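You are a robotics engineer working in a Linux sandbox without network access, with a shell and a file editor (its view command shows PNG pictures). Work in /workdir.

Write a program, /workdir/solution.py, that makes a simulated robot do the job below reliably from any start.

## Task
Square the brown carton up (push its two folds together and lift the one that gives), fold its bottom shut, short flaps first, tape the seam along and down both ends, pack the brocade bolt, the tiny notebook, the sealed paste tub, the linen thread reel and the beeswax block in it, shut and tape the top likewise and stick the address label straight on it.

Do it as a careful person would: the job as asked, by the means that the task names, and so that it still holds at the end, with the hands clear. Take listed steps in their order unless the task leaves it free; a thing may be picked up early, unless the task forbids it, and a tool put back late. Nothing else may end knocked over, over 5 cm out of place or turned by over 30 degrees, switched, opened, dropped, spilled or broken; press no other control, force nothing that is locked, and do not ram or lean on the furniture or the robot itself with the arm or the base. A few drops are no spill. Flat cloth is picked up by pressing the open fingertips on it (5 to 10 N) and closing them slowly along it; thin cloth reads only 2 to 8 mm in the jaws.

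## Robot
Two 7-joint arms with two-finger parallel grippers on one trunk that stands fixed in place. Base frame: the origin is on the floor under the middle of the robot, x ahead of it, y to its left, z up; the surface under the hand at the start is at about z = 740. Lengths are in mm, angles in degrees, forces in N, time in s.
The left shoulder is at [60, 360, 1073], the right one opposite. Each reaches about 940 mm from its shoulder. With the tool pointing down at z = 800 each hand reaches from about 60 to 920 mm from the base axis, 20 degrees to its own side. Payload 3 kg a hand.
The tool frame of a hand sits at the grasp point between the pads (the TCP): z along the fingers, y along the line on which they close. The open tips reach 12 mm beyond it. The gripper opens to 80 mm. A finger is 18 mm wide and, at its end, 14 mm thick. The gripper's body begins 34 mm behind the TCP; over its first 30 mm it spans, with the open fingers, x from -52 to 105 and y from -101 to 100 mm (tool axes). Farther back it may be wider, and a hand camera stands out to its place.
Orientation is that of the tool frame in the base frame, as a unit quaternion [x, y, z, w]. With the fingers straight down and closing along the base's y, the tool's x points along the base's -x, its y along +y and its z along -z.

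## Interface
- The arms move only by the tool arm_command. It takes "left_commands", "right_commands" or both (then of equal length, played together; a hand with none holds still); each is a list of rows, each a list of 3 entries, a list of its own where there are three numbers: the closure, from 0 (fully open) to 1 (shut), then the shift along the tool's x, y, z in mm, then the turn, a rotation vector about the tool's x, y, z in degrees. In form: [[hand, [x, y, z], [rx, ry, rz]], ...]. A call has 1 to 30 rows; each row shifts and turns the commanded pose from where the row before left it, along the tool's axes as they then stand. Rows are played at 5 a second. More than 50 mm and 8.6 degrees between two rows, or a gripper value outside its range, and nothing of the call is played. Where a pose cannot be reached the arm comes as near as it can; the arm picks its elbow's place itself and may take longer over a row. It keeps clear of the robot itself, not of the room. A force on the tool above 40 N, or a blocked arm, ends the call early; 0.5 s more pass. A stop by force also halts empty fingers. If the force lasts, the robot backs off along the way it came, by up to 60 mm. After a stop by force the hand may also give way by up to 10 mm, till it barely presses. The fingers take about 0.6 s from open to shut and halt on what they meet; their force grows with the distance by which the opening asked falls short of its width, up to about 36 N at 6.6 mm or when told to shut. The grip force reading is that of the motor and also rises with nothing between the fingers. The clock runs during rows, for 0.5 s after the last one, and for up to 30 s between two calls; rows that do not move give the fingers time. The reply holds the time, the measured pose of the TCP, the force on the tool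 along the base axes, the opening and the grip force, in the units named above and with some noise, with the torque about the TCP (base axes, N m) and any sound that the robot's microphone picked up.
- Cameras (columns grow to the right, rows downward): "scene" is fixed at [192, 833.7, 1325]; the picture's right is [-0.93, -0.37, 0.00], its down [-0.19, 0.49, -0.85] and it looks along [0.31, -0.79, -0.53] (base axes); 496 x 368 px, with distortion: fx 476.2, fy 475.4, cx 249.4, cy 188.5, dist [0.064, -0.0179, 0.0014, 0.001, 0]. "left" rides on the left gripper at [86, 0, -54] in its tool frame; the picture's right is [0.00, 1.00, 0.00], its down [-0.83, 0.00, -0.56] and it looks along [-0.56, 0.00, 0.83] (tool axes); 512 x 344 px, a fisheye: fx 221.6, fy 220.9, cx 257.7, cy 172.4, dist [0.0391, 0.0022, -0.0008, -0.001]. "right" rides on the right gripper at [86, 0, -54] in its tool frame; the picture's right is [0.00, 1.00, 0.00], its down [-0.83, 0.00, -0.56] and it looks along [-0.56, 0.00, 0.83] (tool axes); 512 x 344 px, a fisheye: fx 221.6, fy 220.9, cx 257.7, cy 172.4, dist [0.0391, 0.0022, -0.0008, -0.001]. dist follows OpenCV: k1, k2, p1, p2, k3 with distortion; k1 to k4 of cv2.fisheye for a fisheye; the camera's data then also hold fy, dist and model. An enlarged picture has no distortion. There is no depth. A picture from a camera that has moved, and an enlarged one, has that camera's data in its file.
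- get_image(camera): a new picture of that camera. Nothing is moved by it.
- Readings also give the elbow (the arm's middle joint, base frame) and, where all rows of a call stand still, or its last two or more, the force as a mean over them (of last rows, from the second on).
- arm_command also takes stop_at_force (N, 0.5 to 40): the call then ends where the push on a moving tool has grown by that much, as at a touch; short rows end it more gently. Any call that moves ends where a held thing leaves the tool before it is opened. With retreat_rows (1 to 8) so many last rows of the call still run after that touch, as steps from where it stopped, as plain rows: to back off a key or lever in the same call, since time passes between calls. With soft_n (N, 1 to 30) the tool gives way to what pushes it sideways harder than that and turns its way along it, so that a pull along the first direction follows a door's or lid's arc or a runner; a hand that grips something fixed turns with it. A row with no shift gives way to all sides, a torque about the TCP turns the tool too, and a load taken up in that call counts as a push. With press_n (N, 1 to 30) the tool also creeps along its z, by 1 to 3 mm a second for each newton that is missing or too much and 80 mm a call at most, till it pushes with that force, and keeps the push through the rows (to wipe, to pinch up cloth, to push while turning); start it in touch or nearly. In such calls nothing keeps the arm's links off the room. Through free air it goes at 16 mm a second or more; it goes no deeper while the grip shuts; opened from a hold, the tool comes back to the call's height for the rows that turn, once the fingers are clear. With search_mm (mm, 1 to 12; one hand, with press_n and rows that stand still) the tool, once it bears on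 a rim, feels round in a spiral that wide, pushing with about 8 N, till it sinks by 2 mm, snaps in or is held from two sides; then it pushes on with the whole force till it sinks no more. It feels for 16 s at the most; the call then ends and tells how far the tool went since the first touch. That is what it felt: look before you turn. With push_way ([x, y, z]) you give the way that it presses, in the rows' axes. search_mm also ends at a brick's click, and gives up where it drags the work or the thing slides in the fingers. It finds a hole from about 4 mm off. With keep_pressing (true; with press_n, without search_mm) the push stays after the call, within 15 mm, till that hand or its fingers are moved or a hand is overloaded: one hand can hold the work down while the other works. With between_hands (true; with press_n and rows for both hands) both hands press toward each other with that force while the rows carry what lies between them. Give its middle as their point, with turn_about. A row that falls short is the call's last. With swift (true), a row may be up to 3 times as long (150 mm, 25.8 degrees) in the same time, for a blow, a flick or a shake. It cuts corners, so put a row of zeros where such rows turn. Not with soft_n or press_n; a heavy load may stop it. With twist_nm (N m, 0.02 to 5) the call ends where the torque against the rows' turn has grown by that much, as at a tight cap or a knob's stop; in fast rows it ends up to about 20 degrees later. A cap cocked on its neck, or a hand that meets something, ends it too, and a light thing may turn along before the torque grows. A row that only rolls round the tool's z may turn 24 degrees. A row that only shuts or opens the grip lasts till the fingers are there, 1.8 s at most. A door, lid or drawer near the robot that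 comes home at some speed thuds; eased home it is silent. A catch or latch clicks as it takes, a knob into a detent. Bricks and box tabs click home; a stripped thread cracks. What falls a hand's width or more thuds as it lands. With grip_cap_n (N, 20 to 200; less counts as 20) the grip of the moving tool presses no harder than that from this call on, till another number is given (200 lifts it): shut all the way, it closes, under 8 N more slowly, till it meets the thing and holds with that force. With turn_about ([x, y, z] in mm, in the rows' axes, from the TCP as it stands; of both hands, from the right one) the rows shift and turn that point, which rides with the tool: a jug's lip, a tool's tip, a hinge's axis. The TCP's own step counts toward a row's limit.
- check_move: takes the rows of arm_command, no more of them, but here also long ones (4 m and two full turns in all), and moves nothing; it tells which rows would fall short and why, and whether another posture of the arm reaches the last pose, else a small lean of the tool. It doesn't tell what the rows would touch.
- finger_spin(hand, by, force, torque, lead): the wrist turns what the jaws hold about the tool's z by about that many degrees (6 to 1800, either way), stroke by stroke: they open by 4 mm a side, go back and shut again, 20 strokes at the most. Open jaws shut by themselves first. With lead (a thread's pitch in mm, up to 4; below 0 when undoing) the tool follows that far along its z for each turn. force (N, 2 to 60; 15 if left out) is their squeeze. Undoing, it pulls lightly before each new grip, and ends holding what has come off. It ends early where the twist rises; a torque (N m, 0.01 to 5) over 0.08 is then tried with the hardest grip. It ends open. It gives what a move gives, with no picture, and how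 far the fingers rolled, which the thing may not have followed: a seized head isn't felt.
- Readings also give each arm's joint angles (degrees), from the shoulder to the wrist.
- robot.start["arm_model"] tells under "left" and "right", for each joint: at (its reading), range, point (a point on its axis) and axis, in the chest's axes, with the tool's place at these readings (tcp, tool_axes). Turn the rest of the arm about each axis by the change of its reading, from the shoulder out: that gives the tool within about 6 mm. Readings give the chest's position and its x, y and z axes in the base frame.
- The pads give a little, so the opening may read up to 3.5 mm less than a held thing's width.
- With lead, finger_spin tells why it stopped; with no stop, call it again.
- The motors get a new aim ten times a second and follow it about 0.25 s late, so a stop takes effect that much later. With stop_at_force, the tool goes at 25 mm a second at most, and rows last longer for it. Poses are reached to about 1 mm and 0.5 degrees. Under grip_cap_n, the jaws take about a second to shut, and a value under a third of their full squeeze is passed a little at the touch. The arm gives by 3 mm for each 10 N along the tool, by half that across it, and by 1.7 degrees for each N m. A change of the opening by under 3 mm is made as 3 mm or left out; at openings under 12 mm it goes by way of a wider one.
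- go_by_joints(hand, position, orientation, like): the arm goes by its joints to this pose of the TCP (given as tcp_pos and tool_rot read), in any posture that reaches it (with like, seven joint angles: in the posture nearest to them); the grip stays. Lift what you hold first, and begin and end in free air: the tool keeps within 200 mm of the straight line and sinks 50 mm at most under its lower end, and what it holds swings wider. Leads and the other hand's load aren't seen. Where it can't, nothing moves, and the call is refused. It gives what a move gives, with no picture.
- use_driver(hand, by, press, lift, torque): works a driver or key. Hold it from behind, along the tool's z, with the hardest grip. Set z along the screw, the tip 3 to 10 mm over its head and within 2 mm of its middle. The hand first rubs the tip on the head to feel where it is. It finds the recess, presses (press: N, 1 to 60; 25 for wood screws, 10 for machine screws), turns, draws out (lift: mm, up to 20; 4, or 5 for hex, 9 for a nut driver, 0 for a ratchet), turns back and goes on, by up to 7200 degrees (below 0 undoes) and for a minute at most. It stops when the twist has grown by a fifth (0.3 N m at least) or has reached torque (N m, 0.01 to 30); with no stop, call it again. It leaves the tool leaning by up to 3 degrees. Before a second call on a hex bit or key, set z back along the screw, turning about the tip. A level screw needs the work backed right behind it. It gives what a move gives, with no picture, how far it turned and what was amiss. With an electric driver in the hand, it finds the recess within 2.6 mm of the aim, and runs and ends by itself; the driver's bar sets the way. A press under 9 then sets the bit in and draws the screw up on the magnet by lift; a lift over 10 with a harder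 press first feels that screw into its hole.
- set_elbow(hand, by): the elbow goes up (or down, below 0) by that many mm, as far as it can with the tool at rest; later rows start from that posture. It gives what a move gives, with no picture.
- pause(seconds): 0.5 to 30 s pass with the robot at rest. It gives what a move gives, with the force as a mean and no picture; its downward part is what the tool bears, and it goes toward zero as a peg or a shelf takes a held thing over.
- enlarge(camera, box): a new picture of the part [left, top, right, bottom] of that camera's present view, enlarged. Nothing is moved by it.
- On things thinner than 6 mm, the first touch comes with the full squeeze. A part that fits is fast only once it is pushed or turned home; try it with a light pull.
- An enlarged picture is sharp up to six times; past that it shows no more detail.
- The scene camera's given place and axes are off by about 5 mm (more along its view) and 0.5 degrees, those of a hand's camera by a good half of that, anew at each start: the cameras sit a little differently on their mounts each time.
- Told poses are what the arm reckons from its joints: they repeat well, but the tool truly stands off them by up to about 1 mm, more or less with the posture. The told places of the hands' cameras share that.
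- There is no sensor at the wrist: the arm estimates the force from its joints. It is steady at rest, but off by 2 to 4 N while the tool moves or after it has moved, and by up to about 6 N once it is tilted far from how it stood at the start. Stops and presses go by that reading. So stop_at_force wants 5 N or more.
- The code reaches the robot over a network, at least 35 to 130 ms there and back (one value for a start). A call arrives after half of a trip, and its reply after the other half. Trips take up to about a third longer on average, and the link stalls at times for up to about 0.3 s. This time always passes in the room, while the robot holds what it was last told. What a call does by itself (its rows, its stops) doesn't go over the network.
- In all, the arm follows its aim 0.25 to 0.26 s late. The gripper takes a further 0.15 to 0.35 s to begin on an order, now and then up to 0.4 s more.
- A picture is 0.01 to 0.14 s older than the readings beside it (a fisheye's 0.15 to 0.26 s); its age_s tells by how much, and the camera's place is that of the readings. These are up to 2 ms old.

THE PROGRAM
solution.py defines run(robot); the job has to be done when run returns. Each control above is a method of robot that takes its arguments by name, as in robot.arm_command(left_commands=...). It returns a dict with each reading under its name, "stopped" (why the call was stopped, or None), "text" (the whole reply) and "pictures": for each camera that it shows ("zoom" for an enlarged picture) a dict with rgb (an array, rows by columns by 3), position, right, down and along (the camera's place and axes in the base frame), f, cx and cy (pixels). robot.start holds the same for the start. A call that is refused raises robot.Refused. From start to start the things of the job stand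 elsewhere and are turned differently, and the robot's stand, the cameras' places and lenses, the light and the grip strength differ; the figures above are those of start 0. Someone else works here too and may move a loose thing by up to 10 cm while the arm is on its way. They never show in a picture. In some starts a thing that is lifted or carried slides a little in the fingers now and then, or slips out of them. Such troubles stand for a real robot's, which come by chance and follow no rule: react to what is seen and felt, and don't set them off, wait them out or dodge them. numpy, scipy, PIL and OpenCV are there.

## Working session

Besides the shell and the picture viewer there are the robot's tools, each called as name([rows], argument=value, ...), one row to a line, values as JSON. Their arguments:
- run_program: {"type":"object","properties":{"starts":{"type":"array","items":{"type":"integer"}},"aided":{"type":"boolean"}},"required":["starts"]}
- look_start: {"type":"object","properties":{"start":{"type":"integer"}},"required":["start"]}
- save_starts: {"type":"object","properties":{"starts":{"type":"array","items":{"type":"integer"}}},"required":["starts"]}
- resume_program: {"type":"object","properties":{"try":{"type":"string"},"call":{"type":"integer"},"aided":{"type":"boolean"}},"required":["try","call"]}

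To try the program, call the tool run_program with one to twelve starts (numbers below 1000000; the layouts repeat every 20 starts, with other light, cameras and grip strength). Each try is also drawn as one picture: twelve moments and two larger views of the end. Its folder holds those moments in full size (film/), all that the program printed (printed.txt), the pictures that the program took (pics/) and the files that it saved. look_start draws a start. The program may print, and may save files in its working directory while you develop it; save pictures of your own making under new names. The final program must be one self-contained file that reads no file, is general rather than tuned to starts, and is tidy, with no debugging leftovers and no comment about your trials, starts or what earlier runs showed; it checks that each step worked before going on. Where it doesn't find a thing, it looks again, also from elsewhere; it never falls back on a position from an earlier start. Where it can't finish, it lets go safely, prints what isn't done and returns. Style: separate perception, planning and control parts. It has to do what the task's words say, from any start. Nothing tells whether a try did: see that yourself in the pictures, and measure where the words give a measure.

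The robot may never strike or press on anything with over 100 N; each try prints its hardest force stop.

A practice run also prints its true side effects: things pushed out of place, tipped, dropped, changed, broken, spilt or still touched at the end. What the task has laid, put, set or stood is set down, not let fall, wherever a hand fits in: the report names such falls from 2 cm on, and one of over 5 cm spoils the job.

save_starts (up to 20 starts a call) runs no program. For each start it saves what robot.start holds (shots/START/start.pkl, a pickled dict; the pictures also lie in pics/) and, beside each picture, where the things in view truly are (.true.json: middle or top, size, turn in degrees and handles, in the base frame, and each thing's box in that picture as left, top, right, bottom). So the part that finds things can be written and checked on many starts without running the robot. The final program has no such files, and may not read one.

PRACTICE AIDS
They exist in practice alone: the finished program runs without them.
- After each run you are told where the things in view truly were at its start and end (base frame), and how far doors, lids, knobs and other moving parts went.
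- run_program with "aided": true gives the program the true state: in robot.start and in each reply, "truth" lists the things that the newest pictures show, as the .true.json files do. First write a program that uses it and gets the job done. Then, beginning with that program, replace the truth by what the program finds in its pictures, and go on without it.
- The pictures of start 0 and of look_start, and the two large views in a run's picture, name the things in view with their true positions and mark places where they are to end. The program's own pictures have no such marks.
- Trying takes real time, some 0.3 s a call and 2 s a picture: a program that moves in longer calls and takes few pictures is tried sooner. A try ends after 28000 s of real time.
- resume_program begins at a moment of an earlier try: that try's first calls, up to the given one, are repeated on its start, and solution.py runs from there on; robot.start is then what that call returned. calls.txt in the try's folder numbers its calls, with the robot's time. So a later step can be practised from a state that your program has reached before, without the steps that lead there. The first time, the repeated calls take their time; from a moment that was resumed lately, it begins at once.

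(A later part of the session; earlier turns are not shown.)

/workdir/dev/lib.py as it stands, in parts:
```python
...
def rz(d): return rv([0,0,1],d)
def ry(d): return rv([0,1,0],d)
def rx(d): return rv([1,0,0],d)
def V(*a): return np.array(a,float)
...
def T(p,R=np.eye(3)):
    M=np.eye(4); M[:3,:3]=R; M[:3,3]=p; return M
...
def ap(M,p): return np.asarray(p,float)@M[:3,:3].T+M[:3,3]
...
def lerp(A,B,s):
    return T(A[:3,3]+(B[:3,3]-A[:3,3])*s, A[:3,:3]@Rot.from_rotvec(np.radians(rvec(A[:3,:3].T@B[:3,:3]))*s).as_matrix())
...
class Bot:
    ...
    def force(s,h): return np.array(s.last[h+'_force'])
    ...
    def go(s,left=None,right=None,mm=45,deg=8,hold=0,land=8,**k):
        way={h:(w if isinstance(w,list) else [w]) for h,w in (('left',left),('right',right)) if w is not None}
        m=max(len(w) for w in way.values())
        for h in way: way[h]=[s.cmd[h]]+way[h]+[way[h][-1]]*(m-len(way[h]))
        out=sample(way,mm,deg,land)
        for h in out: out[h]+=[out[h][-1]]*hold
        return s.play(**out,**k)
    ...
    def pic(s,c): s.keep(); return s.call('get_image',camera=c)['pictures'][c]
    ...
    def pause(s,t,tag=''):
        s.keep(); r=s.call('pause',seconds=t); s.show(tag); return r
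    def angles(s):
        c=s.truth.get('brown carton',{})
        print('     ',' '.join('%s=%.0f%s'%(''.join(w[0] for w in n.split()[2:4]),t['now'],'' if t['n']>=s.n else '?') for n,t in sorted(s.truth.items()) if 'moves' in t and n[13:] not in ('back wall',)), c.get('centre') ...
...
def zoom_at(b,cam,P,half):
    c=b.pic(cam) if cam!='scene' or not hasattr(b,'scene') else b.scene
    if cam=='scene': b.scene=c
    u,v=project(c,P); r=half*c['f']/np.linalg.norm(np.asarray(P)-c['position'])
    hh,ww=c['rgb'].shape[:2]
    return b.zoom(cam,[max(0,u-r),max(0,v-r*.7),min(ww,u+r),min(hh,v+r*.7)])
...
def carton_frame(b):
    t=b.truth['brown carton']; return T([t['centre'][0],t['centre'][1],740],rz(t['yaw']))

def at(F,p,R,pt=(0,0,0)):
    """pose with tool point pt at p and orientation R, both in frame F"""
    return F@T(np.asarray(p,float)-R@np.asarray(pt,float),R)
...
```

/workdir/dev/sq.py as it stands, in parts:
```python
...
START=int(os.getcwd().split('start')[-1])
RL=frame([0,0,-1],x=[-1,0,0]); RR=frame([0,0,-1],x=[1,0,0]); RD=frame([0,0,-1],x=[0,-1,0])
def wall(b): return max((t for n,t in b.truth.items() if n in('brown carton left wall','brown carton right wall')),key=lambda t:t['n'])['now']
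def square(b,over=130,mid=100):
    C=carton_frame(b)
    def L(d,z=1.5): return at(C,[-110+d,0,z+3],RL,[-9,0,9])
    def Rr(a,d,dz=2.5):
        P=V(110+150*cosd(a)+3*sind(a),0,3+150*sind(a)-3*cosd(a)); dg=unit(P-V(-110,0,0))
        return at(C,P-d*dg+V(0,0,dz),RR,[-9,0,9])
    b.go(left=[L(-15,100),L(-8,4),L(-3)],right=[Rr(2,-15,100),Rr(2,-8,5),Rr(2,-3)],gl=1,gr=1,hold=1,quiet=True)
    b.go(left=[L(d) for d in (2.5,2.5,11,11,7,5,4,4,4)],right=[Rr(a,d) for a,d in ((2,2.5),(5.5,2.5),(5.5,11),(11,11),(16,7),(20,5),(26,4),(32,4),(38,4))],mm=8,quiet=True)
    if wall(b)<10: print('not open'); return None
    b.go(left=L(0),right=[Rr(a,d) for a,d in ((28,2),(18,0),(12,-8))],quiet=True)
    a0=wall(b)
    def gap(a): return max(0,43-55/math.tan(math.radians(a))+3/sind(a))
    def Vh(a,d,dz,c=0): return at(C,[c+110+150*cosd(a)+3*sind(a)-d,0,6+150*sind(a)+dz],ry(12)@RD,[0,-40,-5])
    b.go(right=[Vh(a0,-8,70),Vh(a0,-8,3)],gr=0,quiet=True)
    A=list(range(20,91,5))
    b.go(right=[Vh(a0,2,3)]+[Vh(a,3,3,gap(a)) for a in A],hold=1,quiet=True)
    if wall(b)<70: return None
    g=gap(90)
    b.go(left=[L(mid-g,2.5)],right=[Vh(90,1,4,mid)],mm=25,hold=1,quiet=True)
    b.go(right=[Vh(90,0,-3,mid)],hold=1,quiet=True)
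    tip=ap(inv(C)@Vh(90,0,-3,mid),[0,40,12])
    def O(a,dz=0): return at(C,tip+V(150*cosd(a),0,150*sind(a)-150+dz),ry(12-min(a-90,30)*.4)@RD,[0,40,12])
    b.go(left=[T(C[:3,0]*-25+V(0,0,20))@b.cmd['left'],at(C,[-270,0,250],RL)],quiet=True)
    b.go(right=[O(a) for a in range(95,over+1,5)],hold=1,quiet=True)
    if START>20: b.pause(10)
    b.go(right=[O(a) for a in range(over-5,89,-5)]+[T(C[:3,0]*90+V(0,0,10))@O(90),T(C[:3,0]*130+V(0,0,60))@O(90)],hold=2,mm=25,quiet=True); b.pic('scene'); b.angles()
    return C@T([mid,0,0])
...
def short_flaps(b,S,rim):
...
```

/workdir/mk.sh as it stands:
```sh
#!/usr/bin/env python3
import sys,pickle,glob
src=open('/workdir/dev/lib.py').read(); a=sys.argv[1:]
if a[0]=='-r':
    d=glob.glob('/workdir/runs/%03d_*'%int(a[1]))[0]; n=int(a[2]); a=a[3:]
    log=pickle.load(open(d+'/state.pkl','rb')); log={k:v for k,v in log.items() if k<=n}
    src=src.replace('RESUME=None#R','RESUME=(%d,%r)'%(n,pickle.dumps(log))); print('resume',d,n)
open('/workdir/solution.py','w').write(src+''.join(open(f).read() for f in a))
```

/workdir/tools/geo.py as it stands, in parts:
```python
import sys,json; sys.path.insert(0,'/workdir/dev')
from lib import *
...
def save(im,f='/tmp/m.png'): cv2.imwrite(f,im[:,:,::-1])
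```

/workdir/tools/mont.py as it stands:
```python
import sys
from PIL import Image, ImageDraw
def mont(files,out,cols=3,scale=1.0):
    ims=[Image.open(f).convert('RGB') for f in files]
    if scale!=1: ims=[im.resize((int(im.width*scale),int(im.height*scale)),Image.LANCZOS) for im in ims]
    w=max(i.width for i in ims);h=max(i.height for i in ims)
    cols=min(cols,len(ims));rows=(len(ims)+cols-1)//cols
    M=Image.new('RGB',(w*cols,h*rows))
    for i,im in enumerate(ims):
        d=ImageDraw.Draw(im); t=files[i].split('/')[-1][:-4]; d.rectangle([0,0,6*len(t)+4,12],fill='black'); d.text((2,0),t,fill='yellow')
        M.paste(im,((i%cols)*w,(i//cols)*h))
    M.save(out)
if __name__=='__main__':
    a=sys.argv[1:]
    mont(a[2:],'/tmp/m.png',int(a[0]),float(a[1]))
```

View /tmp/m.png

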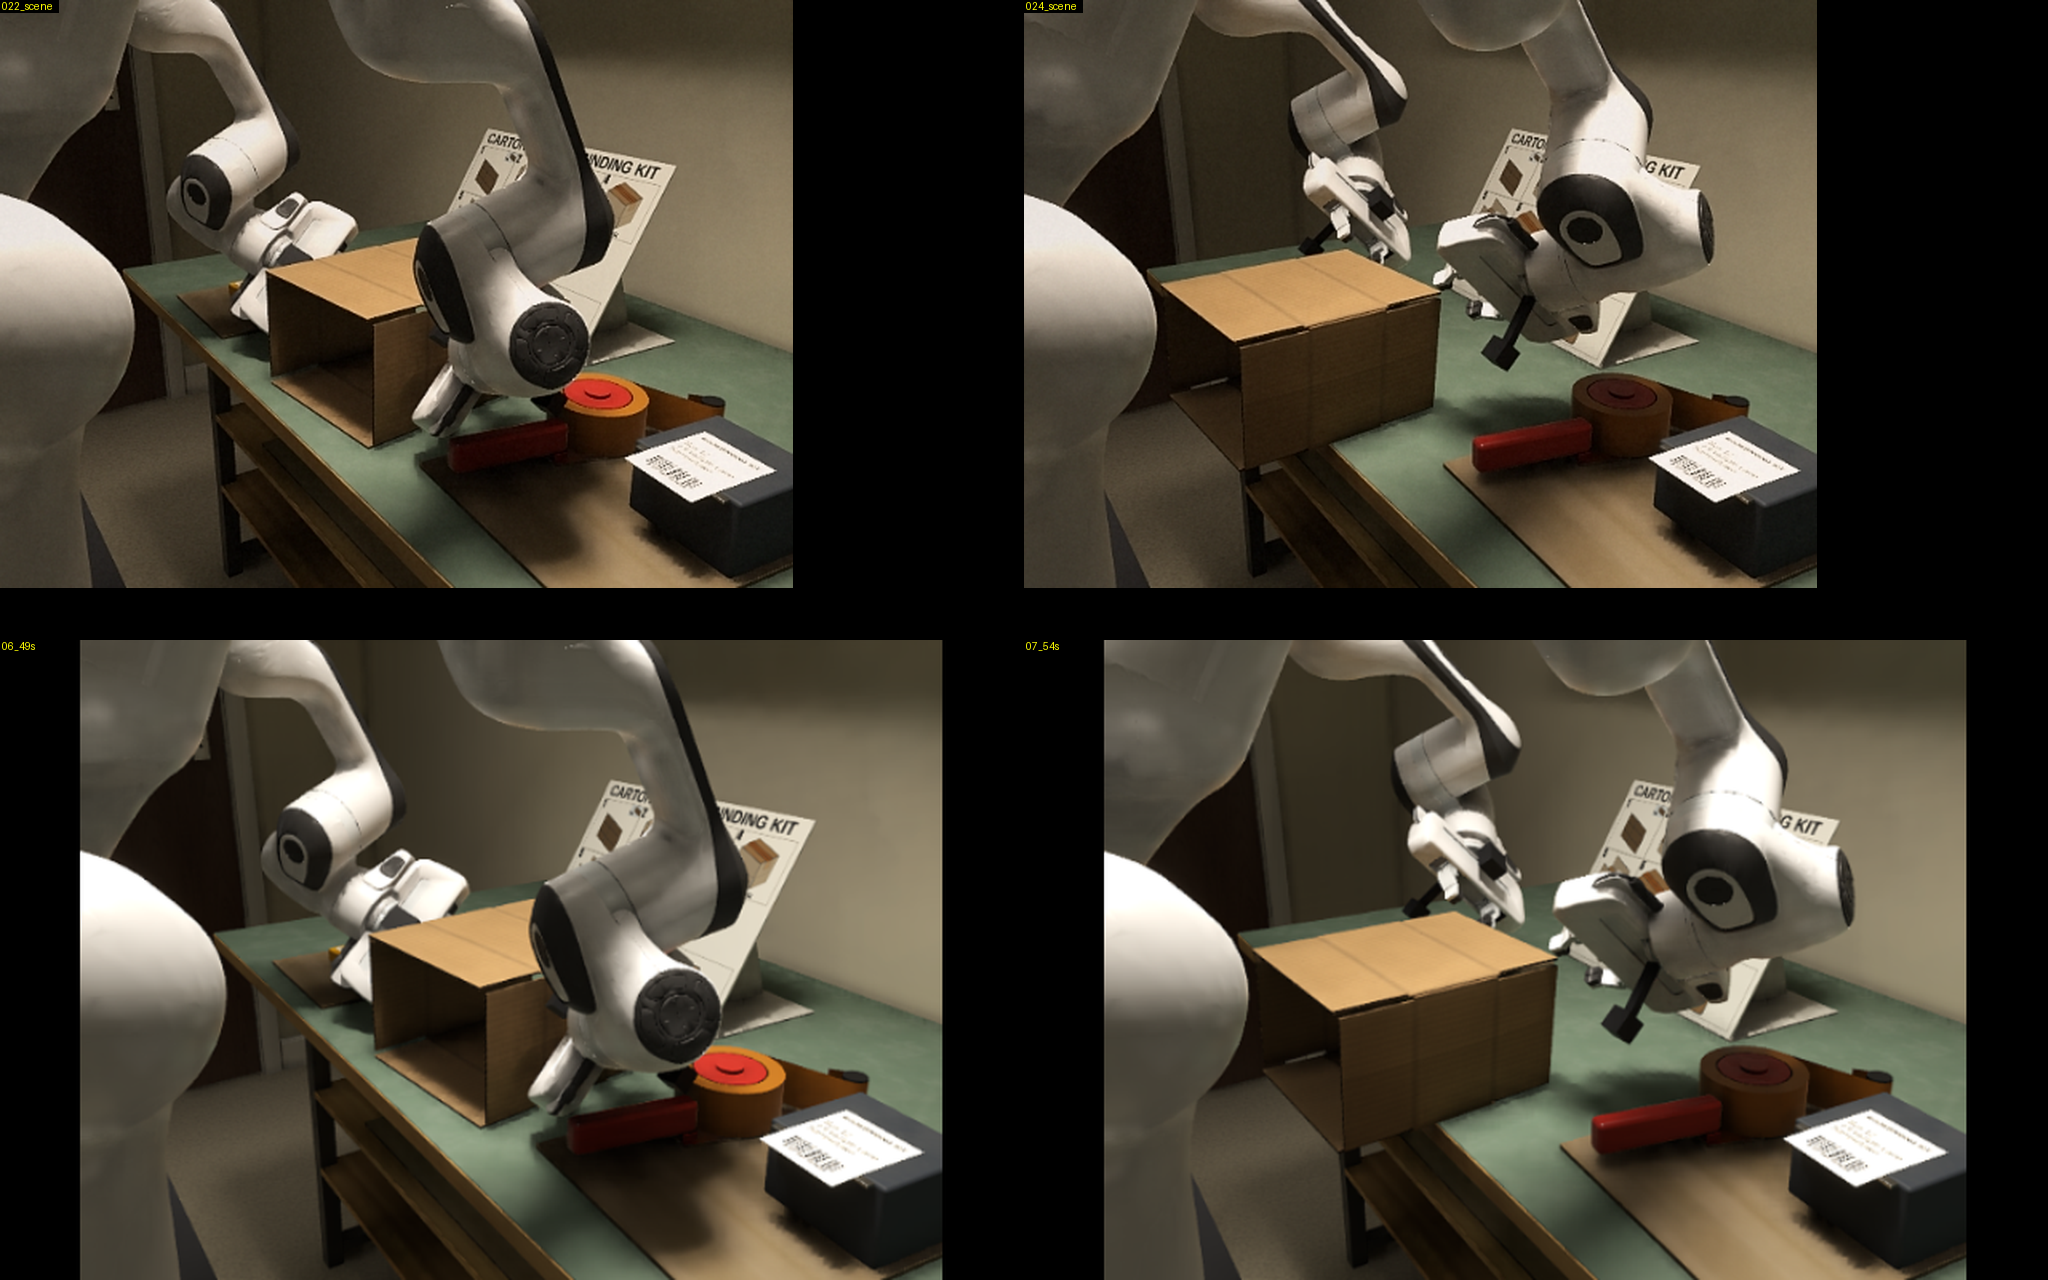

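```bash
cd /workdir; cat > tools/maps.py <<'E'
import sys,json,glob,pickle; sys.path.insert(0,'/workdir/dev'); sys.path.insert(0,'/workdir/tools')
from geo import *
def truth(n):
    d={}
    for f in glob.glob('/workdir/shots/%d/pics/*.true.json'%n):
        t=json.load(open(f))
        for x in (t if isinstance(t,list) else t.get('things')): d[x['name']]=x
    return d
if __name__=='__main__':
    ims=[]
    for n in range(20):
        d=truth(n); s=.3; im=np.full((300,400,3),255,np.uint8)
        px=lambda P: np.round(np.stack([200-P[...,1]*s,300-(P[...,0]-150)*s],-1)).astype(np.int32)
        for x in range(200,1101,100): cv2.line(im,tuple(px(V(x,-660))),tuple(px(V(x,660))),(225,225,225) if x!=500 else (170,170,170))
        for y in range(-600,601,100): cv2.line(im,tuple(px(V(150,y))),tuple(px(V(1150,y))),(225,225,225) if y else (170,170,170))
        def rect(t,x0,x1,y0,y1,col):
            F=T(t['centre'],rz(t['yaw'])); cv2.polylines(im,[px(ap(F,[[x0,y0,0],[x1,y0,0],[x1,y1,0],[x0,y1,0]]))],True,col,1)
        for k,t in d.items():
            if 'centre' not in t or 'size' not in t: continue
            a,b=t['size'][0]/2,t['size'][1]/2
            if k=='brown carton': rect(t,-110,260,-126,126,(160,90,0))
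            elif 'gun' in k: rect(t,-153,-23,-29,-7,(255,0,0)); rect(t,-19,89,-45,63,(255,0,0)); rect(t,89,153,-62,-10,(255,0,0)); rect(t,-36,84,-213,-95,(0,0,0))
            else: rect(t,-a,a,-b,b,(0,0,200) if 'board' not in k else (150,150,150))
        cv2.putText(im,str(n),(5,20),0,.7,(0,0,0),2); cv2.rectangle(im,(0,0),(399,299),(0,0,0)); ims.append(im)
    save(np.vstack([np.hstack(ims[i:i+5]) for i in range(0,20,5)]))
E
python3 tools/maps.py
```

```text
(no output)
```

View /tmp/m.png

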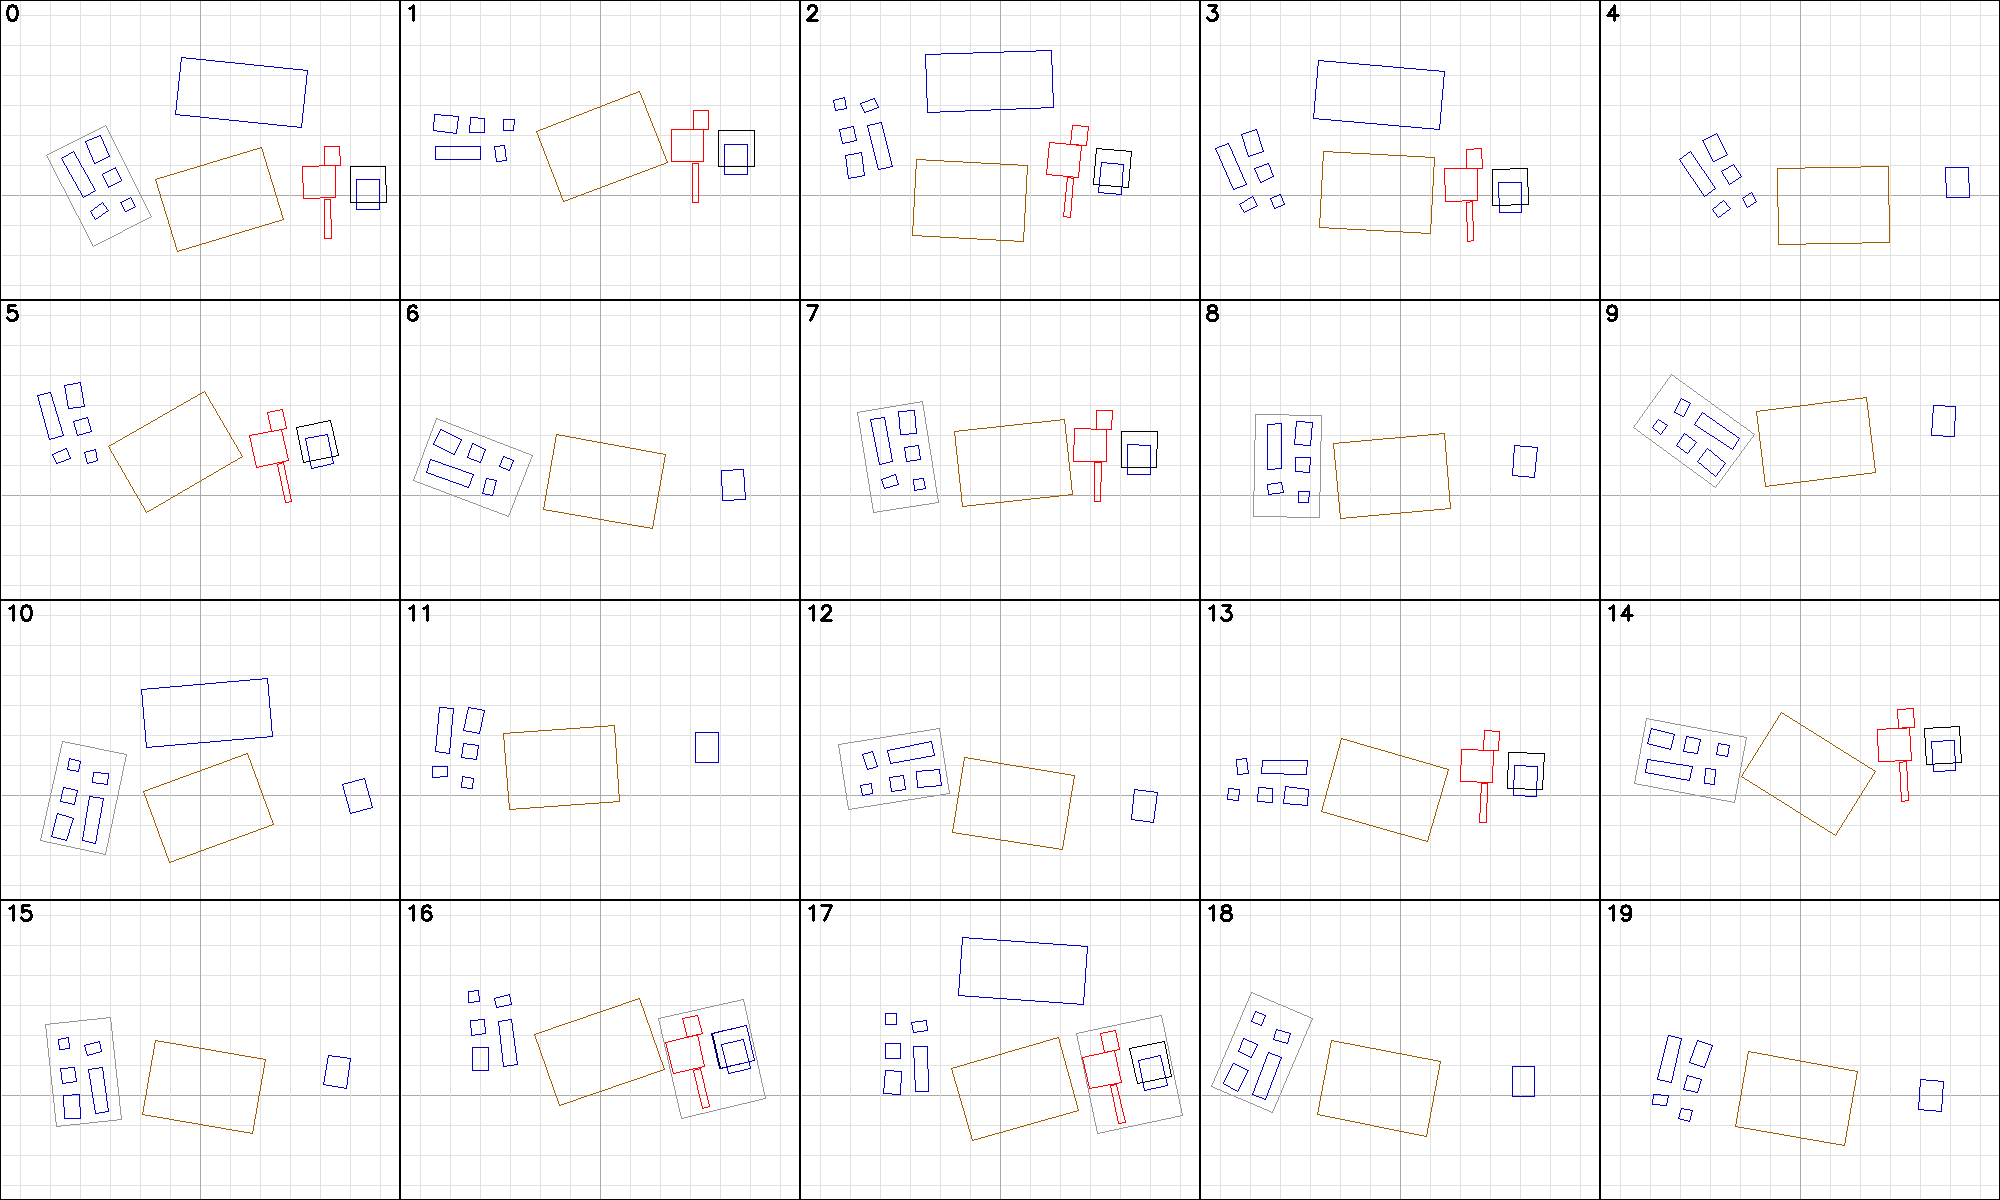

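```bash
cd /workdir
cat > dev/e13.py <<'E'
def main(b):
    F0=carton_frame(b); F1=T([F0[0,3]-10,F0[1,3]+20,740],rz(-90)); b.mem['S']=F1
    h0,h1,sign,lift,off,gap,tilt,sq=78,125.5,1,80,(-8,35),44,52,3
    def B(s,dz=0): return lerp(F0,F1,s)@T([0,0,h0+(h1-h0)*s+dz],rx(-sign*90*s))
    def hand(k,side,d,up=0):
        R=rx(45*sign)@ry(tilt*side)@(RR if side>0 else RL)
        return T([0,0,up])@at(k,[side*(113-d),sign*off[0],off[1]],R,[-7.5,0,10.5])
    def both(ks): return dict(left=[hand(k[0],-1,*k[1:]) for k in ks],right=[hand(k[0],1,*k[1:]) for k in ks])
    g=1-gap/80
    b.go(**both([(B(0),-45,110),(B(0),-22,0)]),gl=g,gr=g,hold=1,quiet=True)
    for d in (-4,0,3): b.go(**both([(B(0),d)]),mm=10,hold=2)
    zoom_at(b,'scene',ap(B(0),[113,0,30]),110); b.pic('left'); b.pic('right')
    for s,l in ((0,40),(.2,70),(.4,75),(.6,60),(.8,45),(1,20)):
        b.go(**both([(B(s,l),sq)]),hold=2,mm=30,deg=7); b.pic('scene'); b.angles()
        if b.force('left')[1]-b.force('right')[1]<6: return
    b.go(**both([(B(1,0),sq)]),mm=20,hold=1)
    b.go(**both([(B(1),-15,0),(B(1),-40,20),(B(1),-70,150)]),quiet=True); b.pic('scene'); b.angles()
    short_flaps(b,F1,176)
E
./mk.sh -r 18 13 dev/sq.py dev/e13.py; sed -i "s#glob.glob('/workdir/runs/%03d_\*'%int(a\[1\]))\[0\]#glob.glob('/workdir/runs/'+(a[1] if '_' in a[1] else '%03d_*'%int(a[1])))[0]#" mk.sh; ./mk.sh -r 018_start28 13 dev/sq.py dev/e13.py
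```

```text
resume /workdir/runs/018_start8 13
resume /workdir/runs/018_start28 13
```

resume_program(try="018_start28", call=13, aided=true)

```text
start 28: the program ran to its end; ended at 63 s after 20 calls; force stops 0; side effects: none; picture: runs/019_start28/film.png
truly, at the start (base frame, mm): brown carton middle [559.0, 103.0, 742.0], turned -85.0 degrees; brocade bolt middle [663.0, 420.0, 758.0], turned -89.0 degrees; brown carton inside top [514.0, 99.0, 818.0], turned -85.0 degrees; tiny notebook middle [707.0, 324.0, 755.0], turned -95.0 degrees; sealed paste tub middle [602.0, 326.0, 765.0], turned -91.0 degrees; linen thread reel middle [496.0, 323.0, 765.0], turned -91.0 degrees; beeswax block middle [523.0, 418.0, 756.0], turned -83.0 degrees; address label middle [614.0, -414.0, 821.0], turned -95.0 degrees; brown carton right top flap middle [658.0, -75.0, 744.0], turned to -0.0 degrees (shut 90.0, open 0.0); red tape gun middle [637.0, -262.0, 775.0], turned -5.0 degrees; brown carton back top flap middle [659.0, -40.0, 751.0], turned to 0.0 degrees (shut 90.0, open 0.0); brown carton right wall middle [573.0, -82.0, 744.0], turned to 2.0 degrees (shut 90.0, open 0.0); brown carton back wall middle [571.0, -47.0, 751.0], turned to 178.0 degrees (shut 90.0, open 0.0); brown carton right bottom flap middle [489.0, -89.0, 744.0], turned to -0.0 degrees (shut 90.0, open 0.0); brown carton back bottom flap middle [482.0, -54.0, 751.0], turned to 0.0 degrees (shut 90.0, open 0.0); goods board middle [597.0, 376.0, 743.0], turned -91.0 degrees
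truly, at the end (base frame, mm): brown carton middle [458.0, 31.0, 742.0], turned -96.0 degrees; brocade bolt middle [663.0, 420.0, 758.0], turned -89.0 degrees; tiny notebook middle [707.0, 324.0, 755.0], turned -95.0 degrees; sealed paste tub middle [602.0, 326.0, 765.0], turned -91.0 degrees; address label middle [614.0, -414.0, 821.0], turned -95.0 degrees; brown carton left top flap middle [553.0, 128.0, 819.0], turned to 1.0 degrees (shut 90.0, open 0.0); brown carton right top flap middle [531.0, -93.0, 818.0], turned to 0.9 degrees (shut 90.0, open 0.0); brown carton back top flap middle [545.0, 11.0, 895.0], turned to 0.1 degrees (shut 90.0, open 0.0); brown carton left wall middle [468.0, 137.0, 819.0], turned to 85.6 degrees (shut 90.0, open 0.0); brown carton right wall middle [446.0, -86.0, 818.0], turned to 85.6 degrees (shut 90.0, open 0.0); brown carton back wall middle [457.0, 20.0, 895.0], turned to 94.4 degrees (shut 90.0, open 0.0); brown carton front top flap middle [546.0, 22.0, 743.0], turned to 1.1 degrees (shut 90.0, open 0.0); red tape gun middle [637.0, -262.0, 775.0], turned -5.0 degrees; brown carton left bottom flap middle [384.0, 145.0, 819.0], turned to 0.0 degrees (shut 90.0, open 0.0); brown carton right bottom flap middle [362.0, -77.0, 818.0], turned to 0.0 degrees (shut 90.0, open 0.0); brown carton back bottom flap middle [368.0, 29.0, 895.0], turned to 0.3 degrees (shut 90.0, open 0.0)
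truly, parts that move: brown carton right top flap turns from 90 (shut) to 0 (open) degrees: -0 at the start, -0 to 0.9 on the way, 0.9 at the end; brown carton back top flap turns from 90 (shut) to 0 (open) degrees: 0 at the start, 0 to 0.1 on the way, 0.1 at the end; brown carton right wall turns from 90 (shut) to 0 (open) degrees: 2 at the start, 2 to 131.9 on the way, 85.6 at the end; brown carton back wall turns from 90 (shut) to 0 (open) degrees: 178 at the start, 48.1 to 178 on the way, 94.4 at the end; brown carton right bottom flap turns from 90 (shut) to 0 (open) degrees: -0 at the start, -0 to -0 on the way, 0 at the end; brown carton back bottom flap turns from 90 (shut) to 0 (open) degrees: 0 at the start, 0 to 0.3 on the way, 0.3 at the end; brown carton left wall turns from 90 (shut) to 0 (open) degrees: 2 at the start, 2 to 131.9 on the way, 85.6 at the end; brown carton left bottom flap turns from 90 (shut) to 0 (open) degrees: 0 at the start, 0 to 0 on the way, 0 at the end
#15  t=48 |L e(1 0 0) F(1 2 0) o44 |R e(0 1 -1) F(2 -0 -0) o44
#16  t=50 |L e(-0 3 -0) F(0 8 0) o44 |R e(1 -3 -1) F(3 -5 0) o44
#17  t=51 |L e(-0 5 -1) F(-1 14 0) o44 |R e(2 -6 -0) F(3 -10 -1) o44
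#22  t=53 |L e(-0 6 -1) F(1 13 1) o44 |R e(1 -5 -1) F(3 -8 -2) o44
      bb=0 bt=0 fb=0 ft=0? lb=-0 lt=-0 lw=89 rb=-0 rt=-0 rw=89 [566.0, 4.0, 742.0] -84.0 0
#24  t=55 |L e(1 5 -1) F(1 11 0) o44 |R e(2 -4 -1) F(1 -10 -2) o44
      bb=0 bt=0 fb=0 ft=0? lb=-0 lt=-0 lw=89 rb=-0 rt=-0 rw=89 [540.0, 6.0, 767.0] -86.0 10
#26  t=57 |L e(1 5 -1) F(-0 11 -1) o44 |R e(2 -5 -0) F(1 -9 0) o44
      bb=0 bt=0 fb=0 ft=1 lb=-0 lt=-0 lw=89 rb=-0 rt=-0 rw=89 [508.0, 8.0, 793.0] -86.0 25
#28  t=59 |L e(1 5 -0) F(0 11 0) o44 |R e(2 -5 0) F(2 -10 2) o44
      bb=0 bt=0 fb=0 ft=6 lb=-0 lt=-0 lw=90 rb=-0 rt=0 rw=90 [506.0, 11.0, 794.0] -88.0 28
#30  t=61 |L e(2 5 3) F(-0 10 8) o44 |R e(2 -5 -0) F(2 -11 0) o44
      bb=0 bt=0 fb=0 ft=7 lb=-0 lt=0 lw=91 rb=-0 rt=-0 rw=91 [510.0, 14.0, 794.0] -89.0 28
#32  t=63 |L e(0 -0 -0) F(2 -0 -1) o44 |R e(1 1 0) F(1 -1 0) o44
      bb=0 bt=0 fb=1 ft=1 lb=0 lt=1 lw=86 rb=0 rt=1 rw=86 [458.0, 31.0, 742.0] -96.0 0
real 48 s, began at 4160
```

```bash
cd /workdir; ls runs/019_start28/pics | grep png | tr '\n' ' '; python3 tools/mont.py 3 1.2 $(ls runs/019_start28/pics/*.png | tail -11 | head -9)
```

```text
019_scene.png 025_scene.png 026_zoom.png 027_left.png 028_right.png 030_scene.png 032_scene.png 034_scene.png 036_scene.png 038_scene.png 040_scene.png 
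```

View /tmp/m.png

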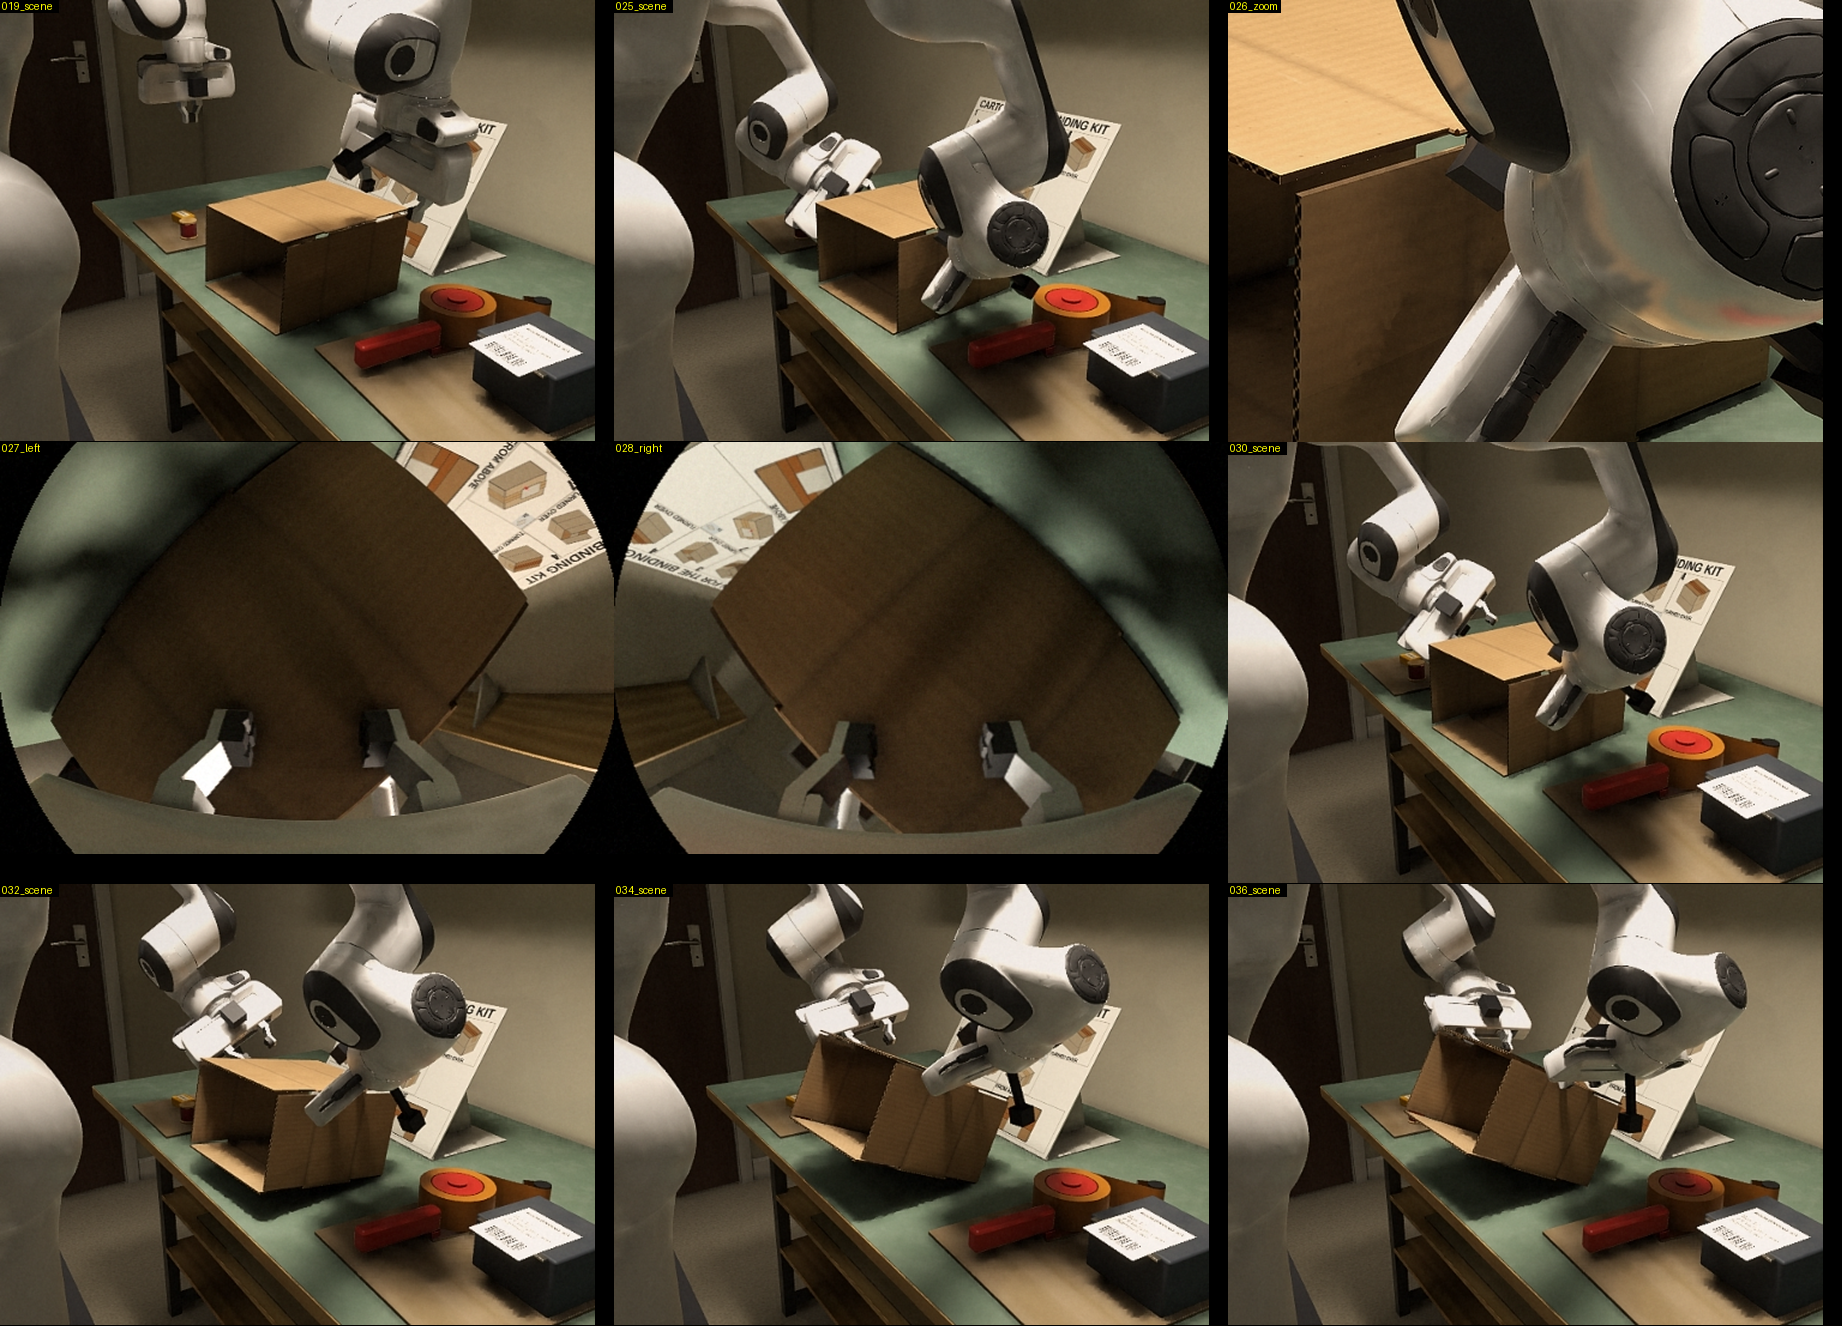

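```bash
cd /workdir; python3 - <<'E'
s=open('dev/sq.py').read()
i=s.index("    def gap(a)"); j=s.index("    def Vh")
s=s[:i]+'''    def Lb(a,c=0):
        p=ry(-max(0,a-47))@V(43,0,54.5)-V(43,0,54.5); return L(c+p[0],1.5+p[2])
'''+s[j:]
s=s.replace("b.go(right=[Vh(a0,2,3)]+[Vh(a,3,3,gap(a)) for a in A]","b.go(left=[L(0)]+[Lb(a) for a in A],right=[Vh(a0,2,3)]+[Vh(a,2,3) for a in A]")
s=s.replace("    g=gap(90)\n","").replace("L(mid-g,2.5)","Lb(90,mid)")
s=s.replace("if START>20: b.pause(10)","if START>20: b.pause({48:3,68:20}.get(START,10))").replace("mid=100","mid=70")
open('dev/sq.py','w').write(s)
s=open('dev/e13.py').read()
s=s.replace("def main(b):\n","def main(b):\n    b.pic('scene')\n    if square(b) is None or wall(b)<50: return\n")
s=s.replace("44,52,3","44,{8:52,48:52,68:65}[START],{8:3,48:9,68:3}[START]").replace("for d in (-4,0,3): b.go(**both([(B(0),d)]),mm=10,hold=2)","b.go(**both([(B(0),sq)]),mm=10,hold=2)").replace("    zoom_at(b,'scene',ap(B(0),[113,0,30]),110); b.pic('left'); b.pic('right')\n","")
s=s.replace("        if b.force","        if b.truth['brown carton']['centre'][2]<760 or b.force").replace("(0,40),(.2,70),(.4,75),(.6,60),(.8,45),(1,20)","(0,40),(.3,75),(.7,55),(1,20)").replace("(B(0),-22,0)","(B(0),-35,0)")
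open('dev/e13.py','w').write(s)
E
./mk.sh dev/sq.py dev/e13.py
```

```text
(no output)
```

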